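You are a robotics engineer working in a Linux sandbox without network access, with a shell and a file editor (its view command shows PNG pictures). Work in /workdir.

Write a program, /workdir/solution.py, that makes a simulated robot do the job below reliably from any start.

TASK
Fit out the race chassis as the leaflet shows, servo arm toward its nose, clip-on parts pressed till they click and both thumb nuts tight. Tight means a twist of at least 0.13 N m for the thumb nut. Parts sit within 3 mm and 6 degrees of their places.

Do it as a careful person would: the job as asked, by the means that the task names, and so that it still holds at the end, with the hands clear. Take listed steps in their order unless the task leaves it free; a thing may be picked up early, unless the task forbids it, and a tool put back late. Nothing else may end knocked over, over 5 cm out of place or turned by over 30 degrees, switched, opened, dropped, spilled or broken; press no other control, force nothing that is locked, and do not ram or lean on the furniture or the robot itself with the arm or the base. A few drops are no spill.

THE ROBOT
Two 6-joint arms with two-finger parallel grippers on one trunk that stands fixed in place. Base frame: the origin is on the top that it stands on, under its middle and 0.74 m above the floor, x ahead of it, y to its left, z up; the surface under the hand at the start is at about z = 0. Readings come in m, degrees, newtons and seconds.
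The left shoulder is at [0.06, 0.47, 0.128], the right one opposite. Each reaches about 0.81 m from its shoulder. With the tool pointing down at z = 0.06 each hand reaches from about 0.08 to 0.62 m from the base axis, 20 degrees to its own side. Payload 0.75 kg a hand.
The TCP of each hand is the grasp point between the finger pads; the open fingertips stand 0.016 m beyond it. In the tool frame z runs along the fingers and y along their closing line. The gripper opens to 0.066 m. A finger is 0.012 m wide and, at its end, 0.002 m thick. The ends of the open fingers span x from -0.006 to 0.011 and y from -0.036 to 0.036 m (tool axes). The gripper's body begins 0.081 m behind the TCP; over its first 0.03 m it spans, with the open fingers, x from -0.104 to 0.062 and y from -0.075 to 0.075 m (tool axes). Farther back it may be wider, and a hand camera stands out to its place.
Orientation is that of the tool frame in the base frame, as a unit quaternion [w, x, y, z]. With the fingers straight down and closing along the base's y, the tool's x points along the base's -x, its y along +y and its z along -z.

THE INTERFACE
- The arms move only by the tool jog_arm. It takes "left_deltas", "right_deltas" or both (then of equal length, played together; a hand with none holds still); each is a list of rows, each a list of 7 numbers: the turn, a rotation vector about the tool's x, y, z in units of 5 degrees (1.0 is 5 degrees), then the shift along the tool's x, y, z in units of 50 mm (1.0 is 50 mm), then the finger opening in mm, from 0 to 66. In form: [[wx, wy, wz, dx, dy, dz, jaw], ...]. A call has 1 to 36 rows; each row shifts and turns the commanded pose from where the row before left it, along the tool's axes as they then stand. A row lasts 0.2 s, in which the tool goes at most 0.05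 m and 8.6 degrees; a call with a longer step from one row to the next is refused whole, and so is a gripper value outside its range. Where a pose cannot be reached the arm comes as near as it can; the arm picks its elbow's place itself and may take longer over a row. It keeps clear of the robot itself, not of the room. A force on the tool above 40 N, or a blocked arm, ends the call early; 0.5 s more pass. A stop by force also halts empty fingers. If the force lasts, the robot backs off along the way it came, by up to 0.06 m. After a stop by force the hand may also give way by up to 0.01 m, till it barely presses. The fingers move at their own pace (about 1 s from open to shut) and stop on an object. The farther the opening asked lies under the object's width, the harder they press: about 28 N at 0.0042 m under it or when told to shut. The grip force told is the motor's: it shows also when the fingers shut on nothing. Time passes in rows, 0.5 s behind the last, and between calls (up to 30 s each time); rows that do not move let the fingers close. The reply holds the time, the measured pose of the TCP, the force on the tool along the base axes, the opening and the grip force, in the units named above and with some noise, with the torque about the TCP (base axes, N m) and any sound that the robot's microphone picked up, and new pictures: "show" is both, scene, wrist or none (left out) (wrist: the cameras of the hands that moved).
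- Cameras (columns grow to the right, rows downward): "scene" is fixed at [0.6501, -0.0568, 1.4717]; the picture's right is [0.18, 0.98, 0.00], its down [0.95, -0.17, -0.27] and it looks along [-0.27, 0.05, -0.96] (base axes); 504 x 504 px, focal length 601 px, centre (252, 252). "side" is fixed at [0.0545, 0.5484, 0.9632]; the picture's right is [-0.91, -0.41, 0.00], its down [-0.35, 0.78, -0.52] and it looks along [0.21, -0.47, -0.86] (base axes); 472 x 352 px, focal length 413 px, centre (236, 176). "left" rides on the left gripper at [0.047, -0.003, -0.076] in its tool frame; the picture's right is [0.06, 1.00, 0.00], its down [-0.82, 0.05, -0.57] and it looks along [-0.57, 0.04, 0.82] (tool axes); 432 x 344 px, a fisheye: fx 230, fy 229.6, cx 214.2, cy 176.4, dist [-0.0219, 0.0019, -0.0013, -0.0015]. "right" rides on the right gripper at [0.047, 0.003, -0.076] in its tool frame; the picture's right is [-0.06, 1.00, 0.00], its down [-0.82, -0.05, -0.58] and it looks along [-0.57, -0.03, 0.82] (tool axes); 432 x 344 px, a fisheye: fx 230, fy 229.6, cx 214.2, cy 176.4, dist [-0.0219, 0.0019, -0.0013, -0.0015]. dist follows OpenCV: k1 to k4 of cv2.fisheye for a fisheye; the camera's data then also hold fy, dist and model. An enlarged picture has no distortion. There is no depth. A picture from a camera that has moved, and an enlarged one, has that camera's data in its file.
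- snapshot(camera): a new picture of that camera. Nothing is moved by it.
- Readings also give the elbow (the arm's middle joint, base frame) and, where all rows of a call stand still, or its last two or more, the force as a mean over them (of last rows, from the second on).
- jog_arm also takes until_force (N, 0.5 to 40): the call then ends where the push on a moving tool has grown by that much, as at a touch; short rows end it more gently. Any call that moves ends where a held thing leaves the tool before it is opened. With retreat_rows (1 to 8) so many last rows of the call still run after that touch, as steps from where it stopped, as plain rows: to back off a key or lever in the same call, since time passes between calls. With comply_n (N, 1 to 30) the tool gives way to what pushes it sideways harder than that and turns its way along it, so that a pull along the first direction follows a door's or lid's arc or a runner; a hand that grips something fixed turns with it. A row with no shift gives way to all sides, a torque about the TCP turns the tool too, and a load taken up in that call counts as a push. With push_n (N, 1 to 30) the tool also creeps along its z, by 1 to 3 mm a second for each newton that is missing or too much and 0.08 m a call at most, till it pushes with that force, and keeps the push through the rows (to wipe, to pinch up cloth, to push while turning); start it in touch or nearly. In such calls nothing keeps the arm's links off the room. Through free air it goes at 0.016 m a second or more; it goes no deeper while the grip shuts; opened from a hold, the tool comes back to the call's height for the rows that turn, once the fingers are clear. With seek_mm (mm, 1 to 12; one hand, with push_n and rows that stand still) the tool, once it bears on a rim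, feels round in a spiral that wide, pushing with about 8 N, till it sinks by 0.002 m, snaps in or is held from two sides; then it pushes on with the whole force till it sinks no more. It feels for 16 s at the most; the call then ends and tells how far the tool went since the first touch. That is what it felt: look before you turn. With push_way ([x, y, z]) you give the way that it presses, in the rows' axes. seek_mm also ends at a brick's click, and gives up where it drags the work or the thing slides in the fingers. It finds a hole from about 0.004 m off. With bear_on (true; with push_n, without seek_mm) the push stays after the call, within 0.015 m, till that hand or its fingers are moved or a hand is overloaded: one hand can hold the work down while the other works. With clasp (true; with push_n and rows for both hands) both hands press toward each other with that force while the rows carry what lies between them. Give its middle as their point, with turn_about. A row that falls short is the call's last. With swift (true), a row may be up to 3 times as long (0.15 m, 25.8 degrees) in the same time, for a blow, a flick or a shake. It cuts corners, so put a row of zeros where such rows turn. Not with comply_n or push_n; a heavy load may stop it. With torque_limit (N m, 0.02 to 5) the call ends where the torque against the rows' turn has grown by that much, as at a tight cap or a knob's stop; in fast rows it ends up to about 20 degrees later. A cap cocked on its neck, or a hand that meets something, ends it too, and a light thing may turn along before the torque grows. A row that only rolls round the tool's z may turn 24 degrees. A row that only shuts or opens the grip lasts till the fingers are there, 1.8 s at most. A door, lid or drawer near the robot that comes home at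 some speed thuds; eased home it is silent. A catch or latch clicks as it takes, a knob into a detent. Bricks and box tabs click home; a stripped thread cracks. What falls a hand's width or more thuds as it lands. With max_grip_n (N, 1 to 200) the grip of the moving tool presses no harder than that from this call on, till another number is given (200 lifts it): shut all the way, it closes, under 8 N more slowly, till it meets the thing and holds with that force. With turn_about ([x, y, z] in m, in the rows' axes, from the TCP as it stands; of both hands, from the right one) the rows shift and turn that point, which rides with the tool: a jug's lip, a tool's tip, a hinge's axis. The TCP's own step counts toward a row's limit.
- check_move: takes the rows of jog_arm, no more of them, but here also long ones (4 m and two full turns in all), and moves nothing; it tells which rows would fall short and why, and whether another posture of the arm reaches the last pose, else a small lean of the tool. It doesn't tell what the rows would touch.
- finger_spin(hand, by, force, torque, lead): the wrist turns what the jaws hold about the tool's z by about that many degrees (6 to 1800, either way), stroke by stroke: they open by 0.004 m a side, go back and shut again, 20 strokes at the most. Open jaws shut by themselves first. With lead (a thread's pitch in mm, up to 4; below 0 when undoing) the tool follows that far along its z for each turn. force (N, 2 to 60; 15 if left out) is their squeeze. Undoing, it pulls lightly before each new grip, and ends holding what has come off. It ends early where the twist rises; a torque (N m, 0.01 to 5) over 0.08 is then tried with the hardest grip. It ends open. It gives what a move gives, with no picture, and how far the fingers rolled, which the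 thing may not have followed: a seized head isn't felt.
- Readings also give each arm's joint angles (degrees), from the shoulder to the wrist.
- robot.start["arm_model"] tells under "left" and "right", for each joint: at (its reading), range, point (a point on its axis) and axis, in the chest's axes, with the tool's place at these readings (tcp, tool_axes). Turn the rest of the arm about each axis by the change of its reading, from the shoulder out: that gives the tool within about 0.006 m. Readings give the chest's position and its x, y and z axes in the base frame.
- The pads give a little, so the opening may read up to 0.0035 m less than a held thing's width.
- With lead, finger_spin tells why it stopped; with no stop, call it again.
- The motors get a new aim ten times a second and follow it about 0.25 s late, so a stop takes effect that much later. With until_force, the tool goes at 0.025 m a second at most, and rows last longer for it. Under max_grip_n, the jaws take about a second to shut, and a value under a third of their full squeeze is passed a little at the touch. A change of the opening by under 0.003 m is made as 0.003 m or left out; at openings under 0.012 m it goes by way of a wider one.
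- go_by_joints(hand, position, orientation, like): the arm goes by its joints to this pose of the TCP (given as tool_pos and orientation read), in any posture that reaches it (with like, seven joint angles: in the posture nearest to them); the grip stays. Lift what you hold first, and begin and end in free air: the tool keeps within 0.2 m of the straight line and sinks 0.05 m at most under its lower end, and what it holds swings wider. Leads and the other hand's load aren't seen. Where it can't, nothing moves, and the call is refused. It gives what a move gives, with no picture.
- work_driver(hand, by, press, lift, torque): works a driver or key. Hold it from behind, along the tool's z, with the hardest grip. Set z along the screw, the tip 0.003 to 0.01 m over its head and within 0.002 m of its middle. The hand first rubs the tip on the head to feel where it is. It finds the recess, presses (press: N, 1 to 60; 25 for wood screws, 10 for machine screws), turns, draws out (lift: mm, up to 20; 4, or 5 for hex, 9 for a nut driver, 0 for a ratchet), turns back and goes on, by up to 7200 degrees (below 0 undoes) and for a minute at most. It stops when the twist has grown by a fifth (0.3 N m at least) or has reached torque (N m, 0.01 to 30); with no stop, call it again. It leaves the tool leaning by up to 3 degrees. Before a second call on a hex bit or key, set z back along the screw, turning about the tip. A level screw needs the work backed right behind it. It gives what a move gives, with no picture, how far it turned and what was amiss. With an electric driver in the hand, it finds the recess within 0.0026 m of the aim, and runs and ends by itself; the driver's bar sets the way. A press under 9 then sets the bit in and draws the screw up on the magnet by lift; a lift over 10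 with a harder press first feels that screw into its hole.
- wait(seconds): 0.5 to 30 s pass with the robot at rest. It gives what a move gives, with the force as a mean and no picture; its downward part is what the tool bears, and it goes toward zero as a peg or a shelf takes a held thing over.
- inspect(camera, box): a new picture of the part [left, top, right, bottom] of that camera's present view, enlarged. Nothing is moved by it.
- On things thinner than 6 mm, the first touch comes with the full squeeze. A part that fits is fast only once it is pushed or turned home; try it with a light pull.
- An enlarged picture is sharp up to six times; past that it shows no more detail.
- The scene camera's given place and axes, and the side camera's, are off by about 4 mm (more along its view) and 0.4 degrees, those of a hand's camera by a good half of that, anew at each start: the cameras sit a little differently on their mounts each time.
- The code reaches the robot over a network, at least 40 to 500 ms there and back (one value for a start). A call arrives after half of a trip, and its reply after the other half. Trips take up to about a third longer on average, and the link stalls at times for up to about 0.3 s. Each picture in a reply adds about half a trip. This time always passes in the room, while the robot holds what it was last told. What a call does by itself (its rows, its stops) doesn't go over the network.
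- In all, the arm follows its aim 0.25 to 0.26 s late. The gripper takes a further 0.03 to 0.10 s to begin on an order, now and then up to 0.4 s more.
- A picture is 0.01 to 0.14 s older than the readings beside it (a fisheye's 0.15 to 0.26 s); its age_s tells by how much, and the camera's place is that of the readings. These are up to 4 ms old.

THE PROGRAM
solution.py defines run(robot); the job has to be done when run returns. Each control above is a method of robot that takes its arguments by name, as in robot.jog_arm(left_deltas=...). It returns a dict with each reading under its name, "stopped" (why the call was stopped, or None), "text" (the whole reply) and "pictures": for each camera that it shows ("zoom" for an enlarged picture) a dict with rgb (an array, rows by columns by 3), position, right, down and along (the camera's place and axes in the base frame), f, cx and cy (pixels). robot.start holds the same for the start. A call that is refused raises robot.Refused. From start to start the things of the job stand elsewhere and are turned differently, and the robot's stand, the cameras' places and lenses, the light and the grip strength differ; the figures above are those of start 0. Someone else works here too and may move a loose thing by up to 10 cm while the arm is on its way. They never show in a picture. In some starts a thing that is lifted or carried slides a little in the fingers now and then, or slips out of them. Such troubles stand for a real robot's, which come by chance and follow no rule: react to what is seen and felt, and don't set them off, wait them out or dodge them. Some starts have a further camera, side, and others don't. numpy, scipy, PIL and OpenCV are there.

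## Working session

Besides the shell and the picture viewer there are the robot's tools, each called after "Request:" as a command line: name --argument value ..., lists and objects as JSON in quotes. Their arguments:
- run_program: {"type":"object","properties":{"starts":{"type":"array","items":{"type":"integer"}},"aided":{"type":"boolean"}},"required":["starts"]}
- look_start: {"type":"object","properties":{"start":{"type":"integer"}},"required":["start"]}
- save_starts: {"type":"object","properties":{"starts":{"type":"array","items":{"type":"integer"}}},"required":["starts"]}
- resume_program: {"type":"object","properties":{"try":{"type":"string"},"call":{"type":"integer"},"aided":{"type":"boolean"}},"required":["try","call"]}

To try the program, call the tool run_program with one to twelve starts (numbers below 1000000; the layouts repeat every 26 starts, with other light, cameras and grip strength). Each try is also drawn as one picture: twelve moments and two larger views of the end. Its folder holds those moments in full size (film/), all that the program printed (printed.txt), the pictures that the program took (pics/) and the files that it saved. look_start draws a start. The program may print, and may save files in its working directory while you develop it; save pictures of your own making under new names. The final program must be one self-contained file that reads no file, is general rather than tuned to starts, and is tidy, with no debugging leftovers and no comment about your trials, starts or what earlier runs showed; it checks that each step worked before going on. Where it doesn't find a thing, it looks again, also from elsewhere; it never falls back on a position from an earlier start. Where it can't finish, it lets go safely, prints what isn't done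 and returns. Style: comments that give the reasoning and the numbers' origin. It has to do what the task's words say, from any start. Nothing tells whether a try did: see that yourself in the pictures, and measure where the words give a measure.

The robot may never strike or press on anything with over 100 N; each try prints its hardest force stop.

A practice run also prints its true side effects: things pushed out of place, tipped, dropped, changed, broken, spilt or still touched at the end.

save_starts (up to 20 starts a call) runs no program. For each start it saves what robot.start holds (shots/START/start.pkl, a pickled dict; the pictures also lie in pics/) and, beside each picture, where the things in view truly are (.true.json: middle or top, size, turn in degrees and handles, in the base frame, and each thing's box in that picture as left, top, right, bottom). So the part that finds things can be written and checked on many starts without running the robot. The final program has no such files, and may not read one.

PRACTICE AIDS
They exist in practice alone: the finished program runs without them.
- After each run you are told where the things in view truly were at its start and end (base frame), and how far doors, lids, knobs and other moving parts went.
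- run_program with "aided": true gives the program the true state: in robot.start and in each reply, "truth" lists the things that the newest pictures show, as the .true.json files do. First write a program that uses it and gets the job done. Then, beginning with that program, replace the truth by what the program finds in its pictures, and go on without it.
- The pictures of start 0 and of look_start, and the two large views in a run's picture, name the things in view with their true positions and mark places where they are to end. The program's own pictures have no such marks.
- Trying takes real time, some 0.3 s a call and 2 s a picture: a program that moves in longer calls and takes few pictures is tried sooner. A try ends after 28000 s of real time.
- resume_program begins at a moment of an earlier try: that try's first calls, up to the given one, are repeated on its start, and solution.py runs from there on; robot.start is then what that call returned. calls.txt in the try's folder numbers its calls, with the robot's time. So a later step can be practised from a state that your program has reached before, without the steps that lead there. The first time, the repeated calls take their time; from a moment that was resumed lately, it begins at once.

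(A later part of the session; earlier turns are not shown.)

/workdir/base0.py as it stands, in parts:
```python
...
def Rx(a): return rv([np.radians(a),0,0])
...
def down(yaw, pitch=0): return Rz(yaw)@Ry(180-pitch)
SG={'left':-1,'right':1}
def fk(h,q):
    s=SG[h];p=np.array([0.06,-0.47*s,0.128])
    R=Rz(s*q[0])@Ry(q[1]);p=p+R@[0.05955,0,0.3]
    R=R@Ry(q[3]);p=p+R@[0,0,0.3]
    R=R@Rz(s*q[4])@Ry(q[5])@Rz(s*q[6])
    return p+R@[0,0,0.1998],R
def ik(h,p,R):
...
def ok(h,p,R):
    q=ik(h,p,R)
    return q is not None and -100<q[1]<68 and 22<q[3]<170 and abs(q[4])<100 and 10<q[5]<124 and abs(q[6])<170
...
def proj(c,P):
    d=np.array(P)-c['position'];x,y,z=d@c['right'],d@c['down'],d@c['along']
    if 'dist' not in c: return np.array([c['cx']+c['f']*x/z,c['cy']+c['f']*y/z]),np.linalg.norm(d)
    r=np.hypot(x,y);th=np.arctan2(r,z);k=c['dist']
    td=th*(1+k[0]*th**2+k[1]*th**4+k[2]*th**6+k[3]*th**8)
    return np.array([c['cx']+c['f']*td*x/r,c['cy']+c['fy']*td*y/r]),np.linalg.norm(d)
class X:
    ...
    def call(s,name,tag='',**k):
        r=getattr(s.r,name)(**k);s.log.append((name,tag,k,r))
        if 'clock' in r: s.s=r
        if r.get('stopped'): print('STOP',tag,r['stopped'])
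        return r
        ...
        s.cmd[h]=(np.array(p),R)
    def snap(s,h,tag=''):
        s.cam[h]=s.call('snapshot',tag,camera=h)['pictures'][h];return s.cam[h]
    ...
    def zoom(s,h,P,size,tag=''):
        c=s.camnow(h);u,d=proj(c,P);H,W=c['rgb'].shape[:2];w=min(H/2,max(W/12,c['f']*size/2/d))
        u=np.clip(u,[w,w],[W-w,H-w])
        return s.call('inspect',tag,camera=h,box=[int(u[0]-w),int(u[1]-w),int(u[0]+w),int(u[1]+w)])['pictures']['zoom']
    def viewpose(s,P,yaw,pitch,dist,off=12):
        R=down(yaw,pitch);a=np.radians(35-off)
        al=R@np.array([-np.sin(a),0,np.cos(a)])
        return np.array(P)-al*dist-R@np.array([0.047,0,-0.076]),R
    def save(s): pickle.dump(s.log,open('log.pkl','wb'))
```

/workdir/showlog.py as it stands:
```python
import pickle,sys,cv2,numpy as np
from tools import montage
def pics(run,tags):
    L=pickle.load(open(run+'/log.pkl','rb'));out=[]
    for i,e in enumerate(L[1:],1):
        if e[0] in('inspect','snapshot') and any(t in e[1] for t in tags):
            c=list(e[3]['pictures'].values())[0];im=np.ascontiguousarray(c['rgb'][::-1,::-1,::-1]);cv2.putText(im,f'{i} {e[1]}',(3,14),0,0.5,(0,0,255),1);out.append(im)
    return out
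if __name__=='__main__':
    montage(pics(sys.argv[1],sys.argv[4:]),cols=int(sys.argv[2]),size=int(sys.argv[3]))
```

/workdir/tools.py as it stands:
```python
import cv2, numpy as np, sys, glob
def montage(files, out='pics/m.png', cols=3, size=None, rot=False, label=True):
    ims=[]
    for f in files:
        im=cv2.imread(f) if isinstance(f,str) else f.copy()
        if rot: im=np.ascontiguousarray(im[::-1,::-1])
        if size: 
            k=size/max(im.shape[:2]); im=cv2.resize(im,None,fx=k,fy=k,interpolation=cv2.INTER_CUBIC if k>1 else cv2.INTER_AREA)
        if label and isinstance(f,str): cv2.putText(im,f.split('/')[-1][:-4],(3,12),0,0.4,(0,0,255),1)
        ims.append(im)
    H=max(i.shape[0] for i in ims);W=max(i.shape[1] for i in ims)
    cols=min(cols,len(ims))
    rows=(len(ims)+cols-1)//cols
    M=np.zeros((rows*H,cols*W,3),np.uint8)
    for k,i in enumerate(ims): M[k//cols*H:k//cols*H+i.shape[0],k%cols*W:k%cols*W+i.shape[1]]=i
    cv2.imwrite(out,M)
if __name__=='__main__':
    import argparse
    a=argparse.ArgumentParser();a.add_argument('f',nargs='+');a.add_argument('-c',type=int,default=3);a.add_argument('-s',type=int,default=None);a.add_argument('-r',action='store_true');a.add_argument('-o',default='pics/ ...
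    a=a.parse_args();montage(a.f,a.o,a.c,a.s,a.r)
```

View /workdir/pics/m.png

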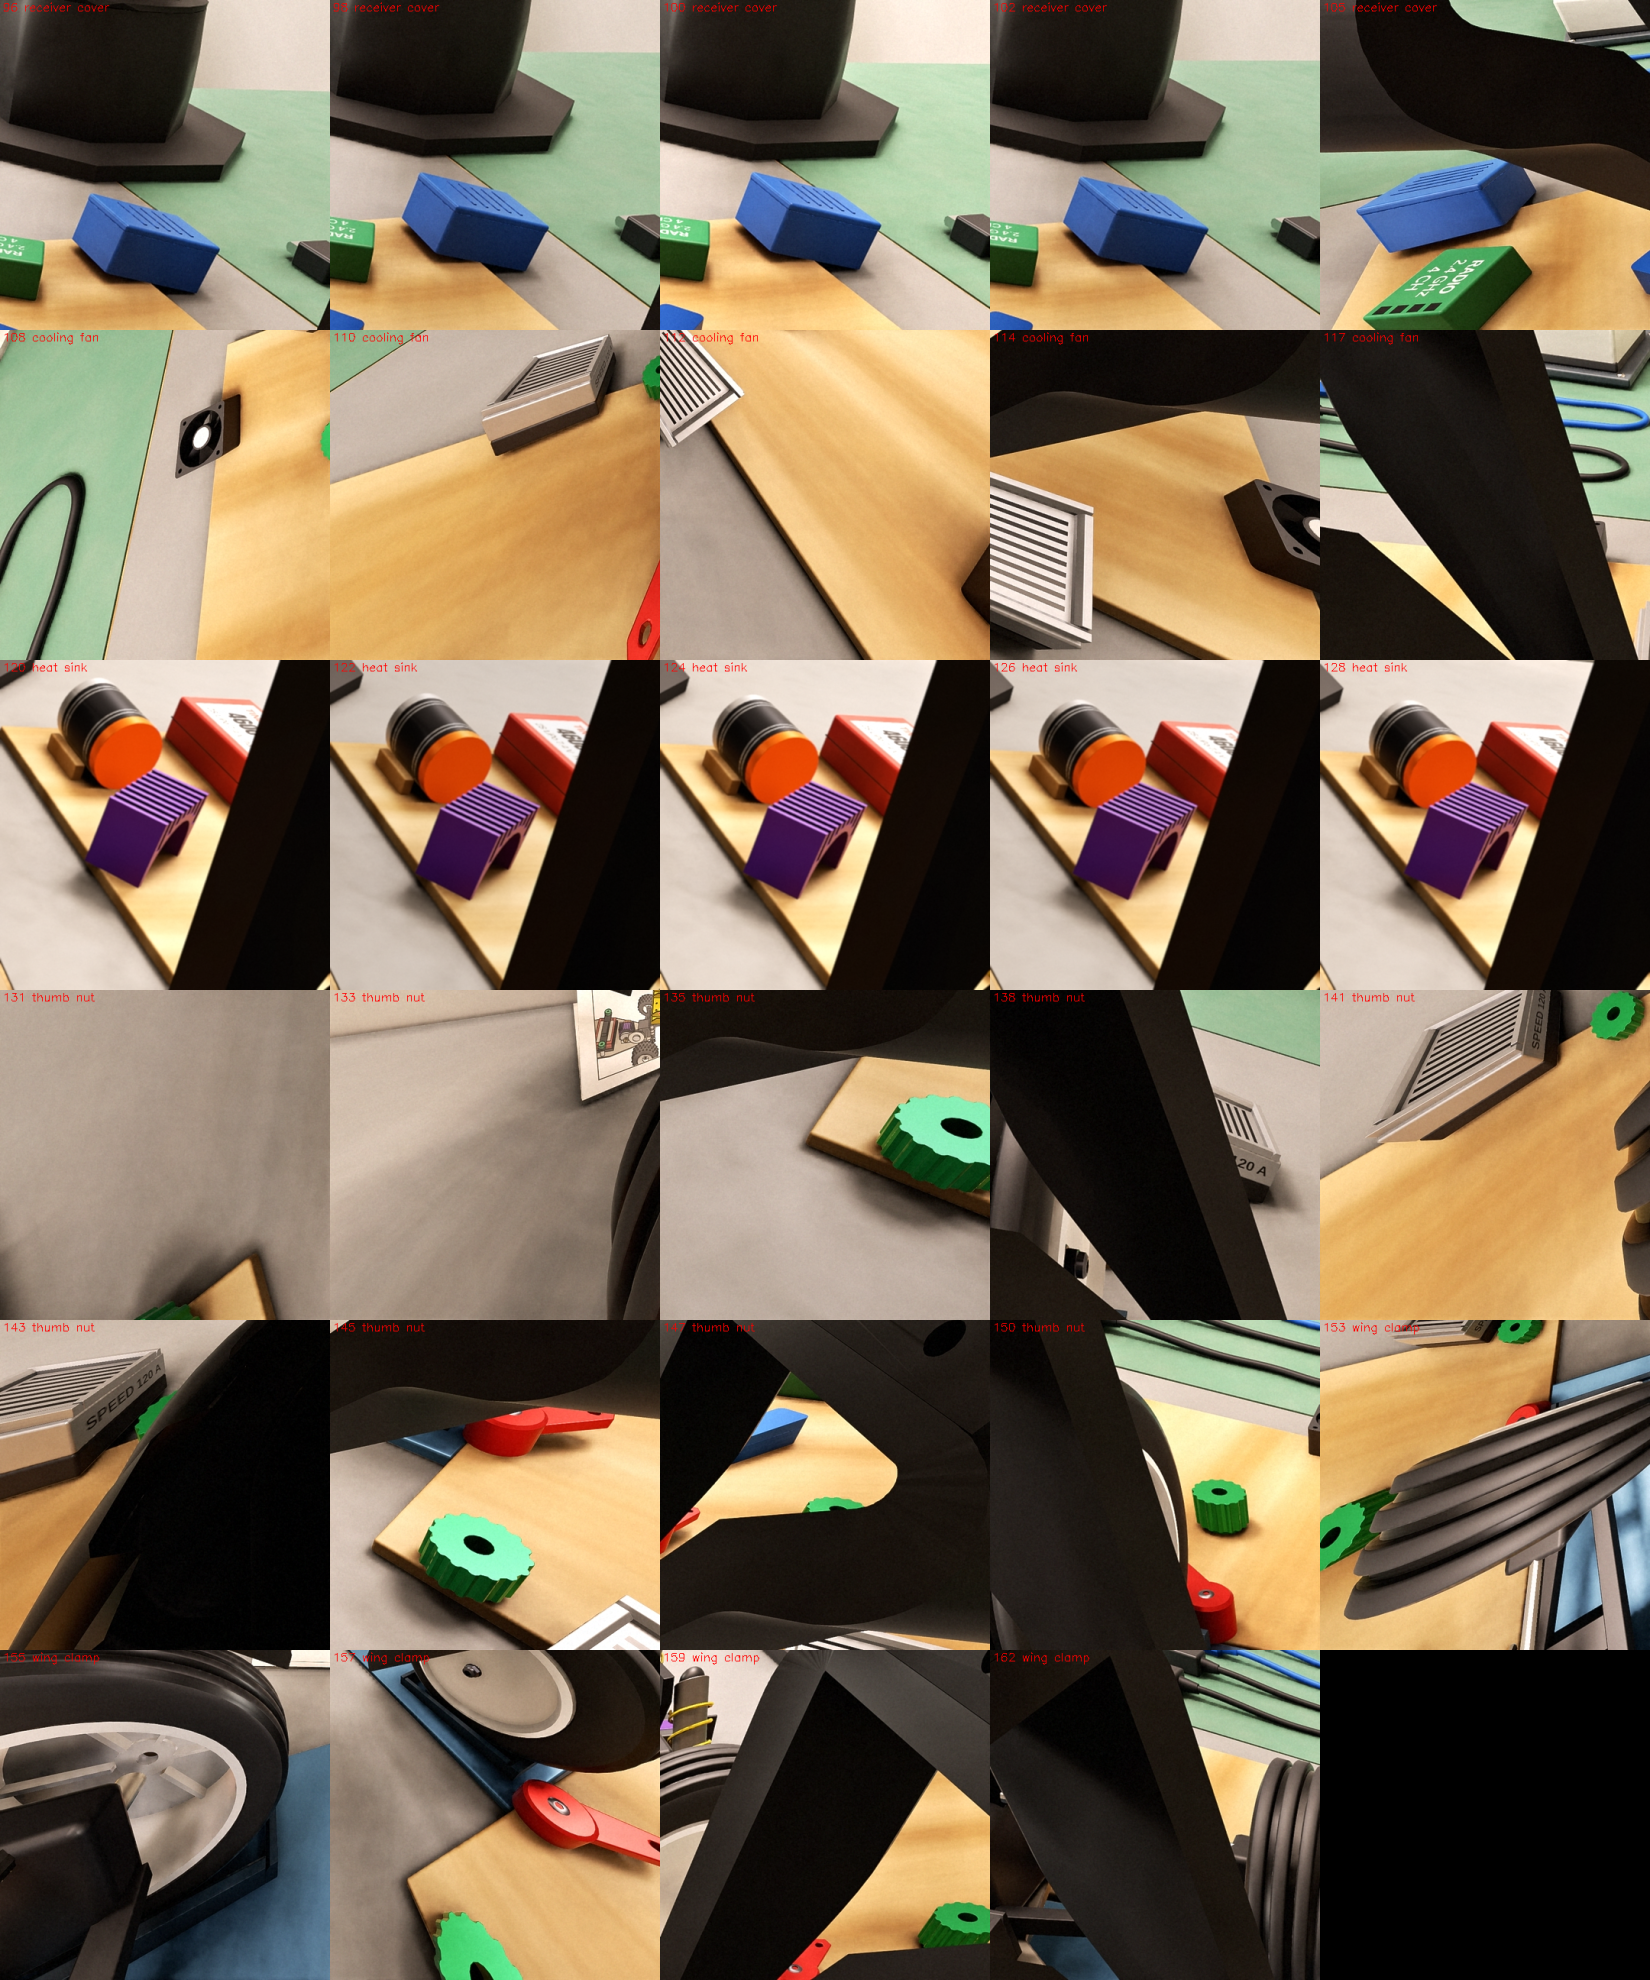

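```bash
cd /workdir
python3 - <<'E'
s=open('base0.py').read()
s=s.replace("    def snap(s,h,tag=''):","""    def goj(s,h,p,R,jaw=66,tag='',hold=0):
        q0=ik(h,*s.cmd[h]);q1=ik(h,p,R);p0=s.cmd[h][0];n=1
        while True:
            W=[]
            for t in np.linspace(0,1,n+1):
                a,b=fk(h,q0+(q1-q0)*t);W.append((a,b))
            if all(np.linalg.norm(a[0]-b[0])<0.045 and np.linalg.norm(Rot.from_matrix(a[1].T@b[1]).as_rotvec())<np.radians(8.3) for a,b in zip(W,W[1:])): break
            n+=1
        rr=[[float(v) for v in list(np.degrees(Rot.from_matrix(a[1].T@b[1]).as_rotvec())/5)+list(a[1].T@(b[0]-a[0])/0.05)+[jaw]] for a,b in zip(W,W[1:])]+[[0,0,0,0,0,0,jaw]]*hold
        for i in range(0,len(rr),36):
            r=s.call('jog_arm',tag,**{h+'_deltas':rr[i:i+36]})
            if 'out of reach' in r['text'] or r['stopped']: s.save();raise Exception(r['text'])
        s.cmd[h]=(np.array(p),R)
    def snap(s,h,tag=''):""")
open('base0.py','w').write(s)
E
cat base0.py > solution.py; cat >> solution.py <<'E'
import time
def run(robot):
    t0=time.time()
    x=X(robot)
    T=robot.start['truth']
    x.goj('right',[0.3,-0.35,0.25],down(0))
    x.goj('left',[0.3,0.35,0.25],down(0))
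    for th in T:
        n=th['name']
        if n not in('receiver cover','cooling fan','heat sink','thumb nut','wing clamp','buggy wing','battery brace'): continue
        P=np.array(th['centre']);h='left' if P[1]>0 else 'right'
        size=max(th['size'])*1.2+0.03
        d=P[:2]-[0.06,-0.47*SG[h]];a=np.degrees(np.arctan2(d[1],d[0]))
        for yaw,pitch in ((a,-22),(a,25),(a-70,10),(a-140,10),(a+100,15))[:3 if 'nut' in n else 5]:
            p,R=x.viewpose(P,yaw,pitch,0.27,17)
            if not ok(h,p,R): print('skip',n,yaw,pitch);continue
            x.goj(h,p,R,hold=1)
            x.zoom(h,P,size,tag=n)
    x.goj('right',[0.3,-0.35,0.25],down(0))
    x.goj('left',[0.3,0.35,0.25],down(0))
    C=np.array([t['centre'] for t in T if t['name']=='race chassis'][0]);C[2]=0.02
    rng=np.random.default_rng(0)
    for h in SG:
        k=0
        while k<30:
            P=C+[rng.uniform(-.03,.03),rng.uniform(-.06,.1) if h=='left' else rng.uniform(-.12,.06),0]
            p,R=x.viewpose(P,rng.uniform(-180,180),rng.uniform(-30,10),rng.uniform(0.2,0.33),rng.uniform(10,25))
            R=Rx(rng.uniform(-8,8))@R
            if p[2]<0.15 or not ok(h,p,R): continue
            k+=1
            x.goj(h,p,R,hold=2)
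            x.zoom(h,P,0.2,tag='chassis')
        x.goj(h,[0.3,-0.35*SG[h],0.25],down(0))
    x.save();print(time.time()-t0)
E
```

```text
(no output)
```

Request:
run_program --starts '[4]' --aided true

```text
start 4: the program ran to its end; ended at 446 s after 199 calls; force stops 0; side effects: none; picture: runs/009_start4/film.png
truly, at the start (base frame, m): steering servo middle [0.235, 0.271, 0.028], turned -174.0 degrees; radio receiver middle [0.205, 0.348, 0.014], turned 35.0 degrees; speed controller middle [0.351, 0.284, 0.017], turned 154.0 degrees; brushless motor middle [0.235, -0.371, 0.024], turned -90.0 degrees; race battery middle [0.213, -0.273, 0.019], turned -180.0 degrees; battery brace middle [0.443, -0.362, 0.014], turned -90.0 degrees; buggy wing middle [0.411, -0.288, 0.02], turned -90.0 degrees; servo arm middle [0.413, 0.255, 0.013], turned -78.0 degrees; receiver cover middle [0.274, 0.36, 0.017], turned -137.0 degrees; cooling fan middle [0.365, 0.372, 0.012], turned -44.0 degrees; heat sink middle [0.478, -0.418, 0.019], turned -128.0 degrees; thumb nut middle [0.469, 0.266, 0.013], turned -167.0 degrees; thumb nut middle [0.425, 0.316, 0.013], turned -85.0 degrees; wing clamp middle [0.427, 0.368, 0.013], turned -85.0 degrees; race chassis middle [0.325, -0.015, 0.052], turned -90.0 degrees; set-up jig middle [0.325, -0.004, 0.007], turned -90.0 degrees
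truly, at the end (base frame, m): steering servo middle [0.235, 0.271, 0.028], turned -174.0 degrees; radio receiver middle [0.205, 0.348, 0.014], turned 35.0 degrees; speed controller middle [0.351, 0.284, 0.017], turned 154.0 degrees; brushless motor middle [0.235, -0.371, 0.024], turned -90.0 degrees; race battery middle [0.213, -0.273, 0.019], turned -180.0 degrees; battery brace middle [0.443, -0.362, 0.014], turned -90.0 degrees; buggy wing middle [0.411, -0.288, 0.02], turned -90.0 degrees; servo arm middle [0.413, 0.255, 0.013], turned -78.0 degrees; receiver cover middle [0.274, 0.36, 0.017], turned -137.0 degrees; cooling fan middle [0.365, 0.372, 0.012], turned -44.0 degrees; heat sink middle [0.478, -0.418, 0.019], turned -128.0 degrees; thumb nut middle [0.469, 0.266, 0.013], turned -167.0 degrees; thumb nut middle [0.425, 0.316, 0.013], turned -85.0 degrees; wing clamp middle [0.427, 0.368, 0.013], turned -85.0 degrees; motor parts board middle [0.357, -0.324, 0.008], turned -90.0 degrees; radio parts board middle [0.332, 0.306, 0.003], turned -85.0 degrees
skip heat sink 7.091273255327594 -22
skip thumb nut -26.50898878840098 -22
155.66119384765625
```

```bash
cd /workdir; python3 showlog.py runs/009_start4 7 280 cover fan heat nut wing brace; python3 - <<'E'
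from showlog import *
montage(pics('runs/009_start4',['chassis'])[::5],cols=4,size=432,out='pics/m2.png')
E
```

```text
(no output)
```

View /workdir/pics/m.png

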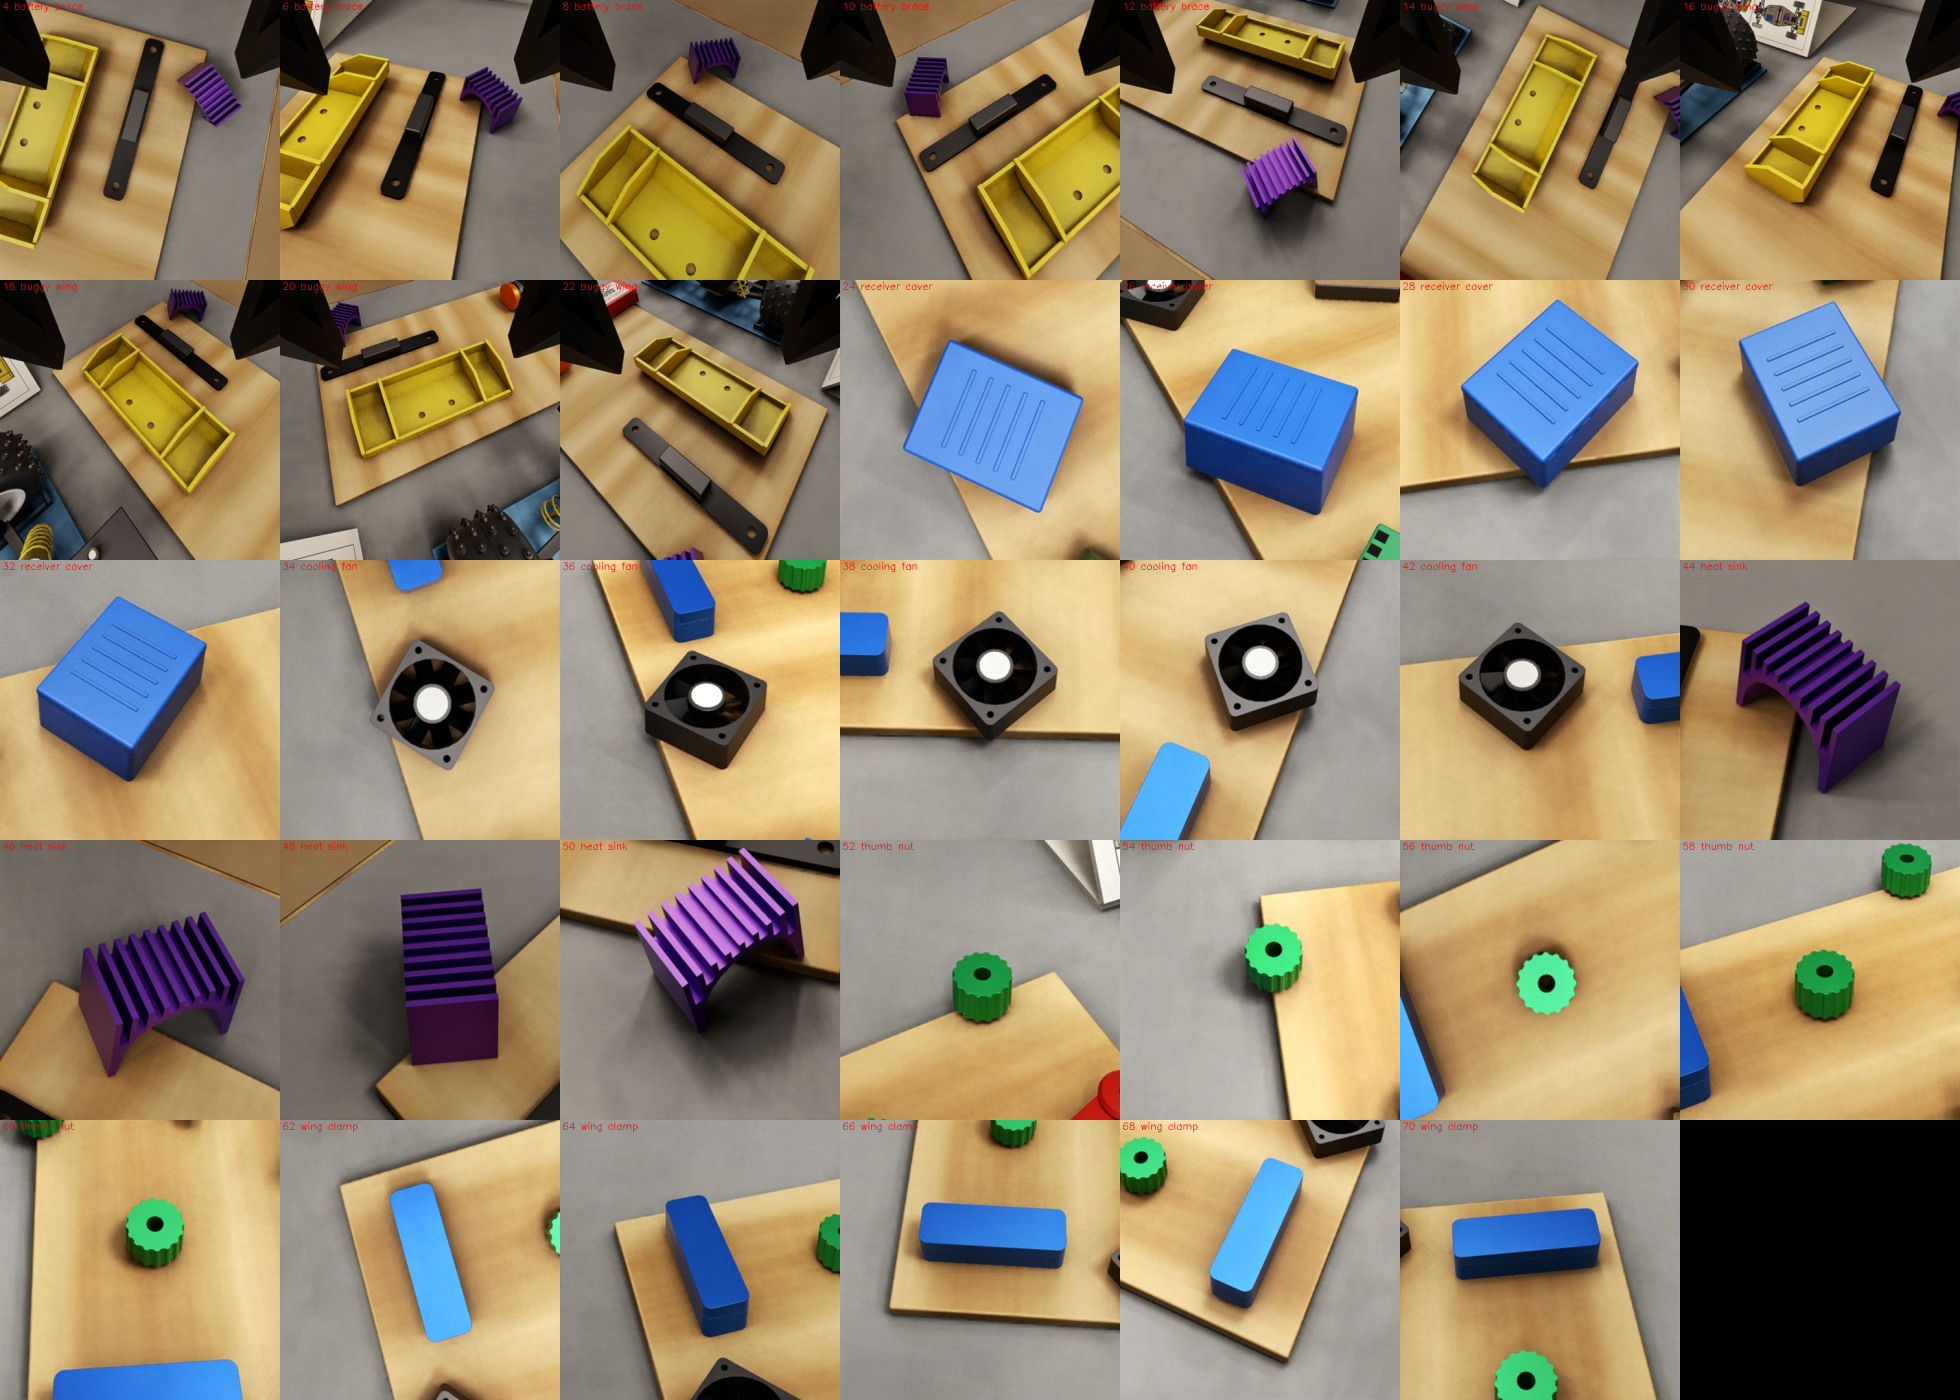

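View /workdir/pics/m2.png

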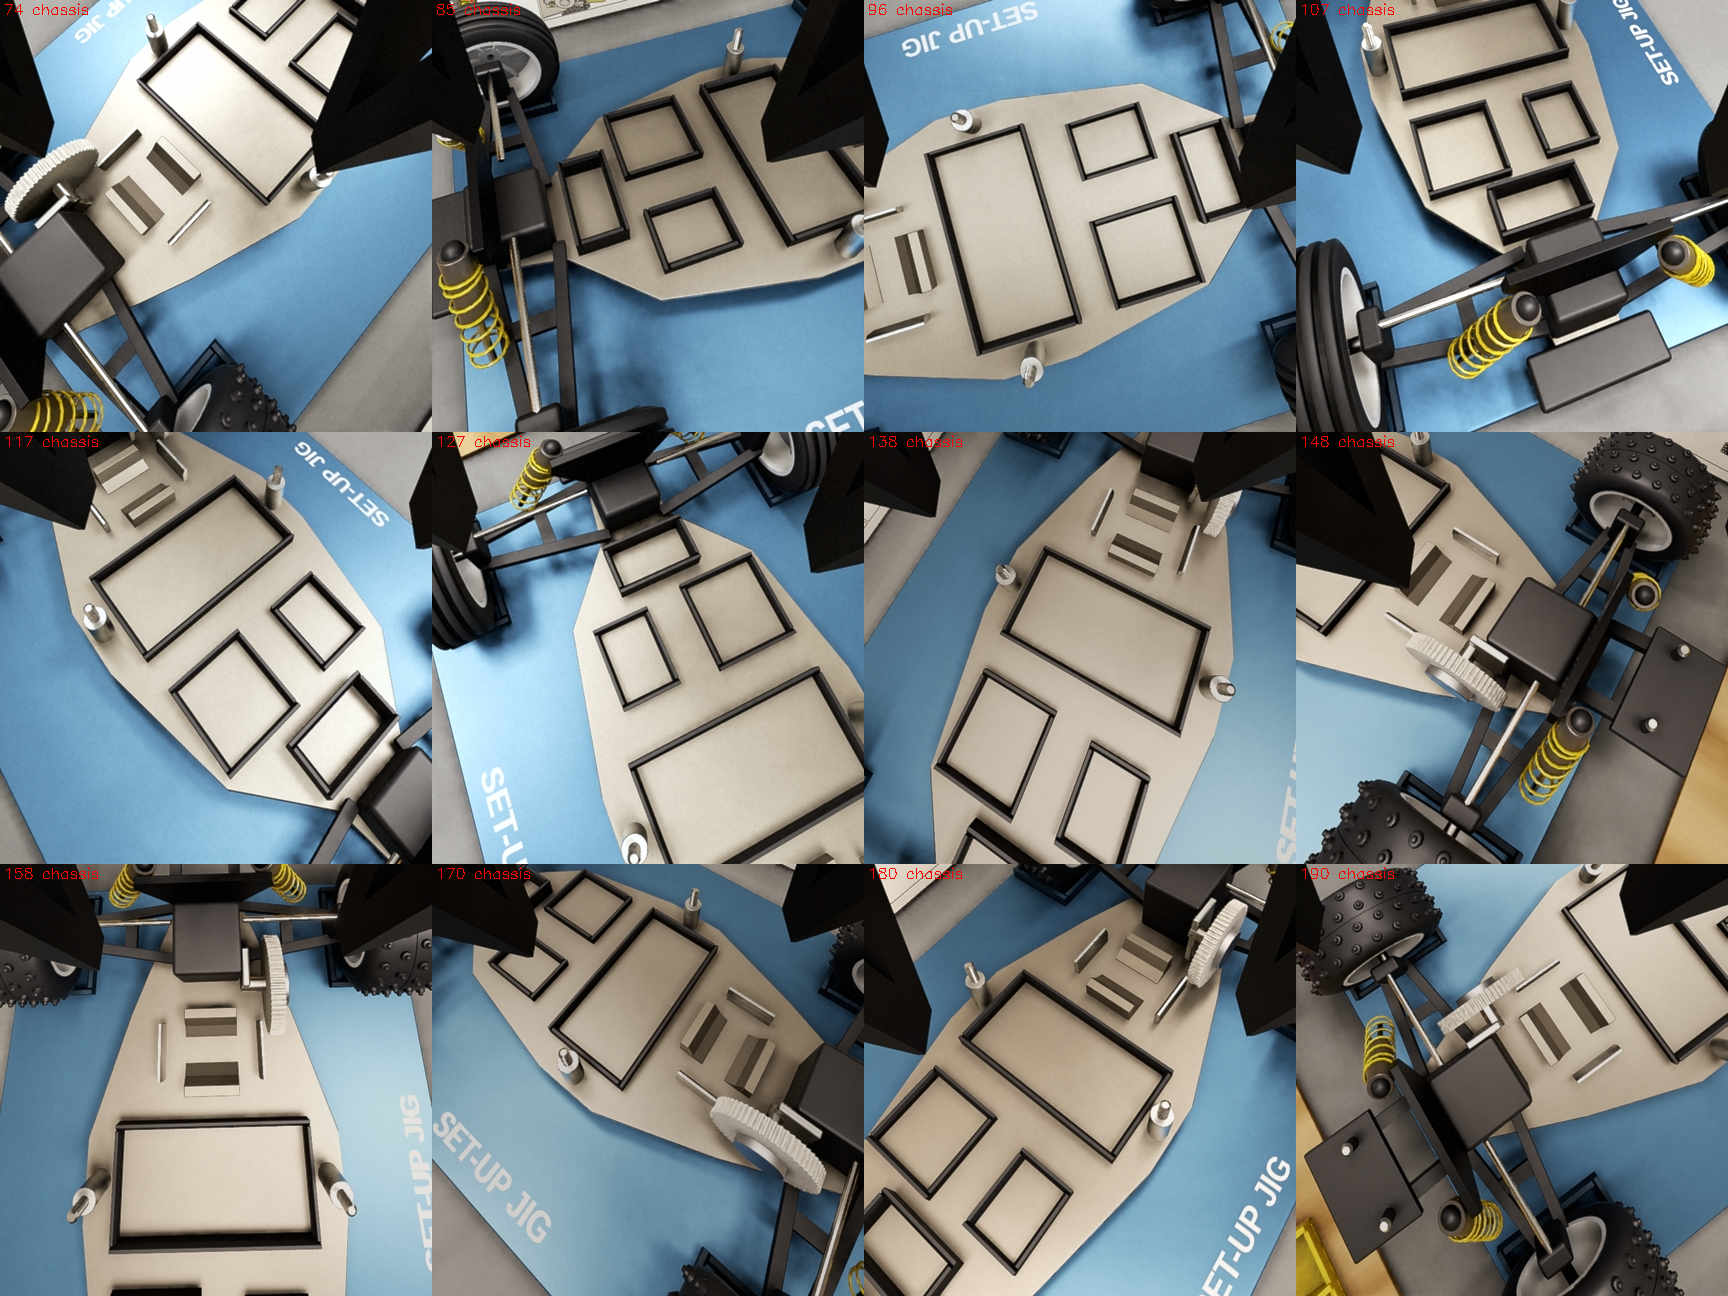

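```bash
cd /workdir
python3 - <<'E'
import pickle,numpy as np,cv2
L=pickle.load(open('runs/007_start2/log.pkl','rb'))
Z=[e[3]['pictures']['zoom'] for e in L[1:] if e[0]=='inspect']
k=4
us=np.arange(-100*k,100*k)/k;vs=np.arange(-220*k,200*k)/k
U,V=np.meshgrid(us,vs,indexing='ij')
P=np.stack([0.325+U/1e3,-0.015+V/1e3,np.full_like(U,0.022)],-1)
M=np.zeros(U.shape+(3,),np.uint8)
for c in Z:
    d=P-c['position'];z=d@c['along'];x=c['cx']+c['f']*(d@c['right'])/z-0.5;y=c['cy']+c['f']*(d@c['down'])/z-0.5
    w=cv2.remap(c['rgb'],x.astype('f4'),y.astype('f4'),cv2.INTER_CUBIC);m=(x>1)&(y>1)&(x<502)&(y<502);M[m]=w[m]
print(c['position'],c['rgb'].shape)
M=np.ascontiguousarray(M[...,::-1])
for u in range(-100,100,10):
    for v in range(-220,200,10): cv2.circle(M,((v+220)*k,(u+100)*k),1,(0,0,255),-1)
for v in range(-220,200,20): cv2.putText(M,str(v),((v+220)*k,12),0,0.4,(0,0,255))
for u in range(-80,100,20): cv2.putText(M,str(u),(0,(u+100)*k),0,0.4,(0,0,255))
cv2.imwrite('pics/m.png',M)
E
```

```text
[0.5458 0.0445 1.0969] (504, 504, 3)
```

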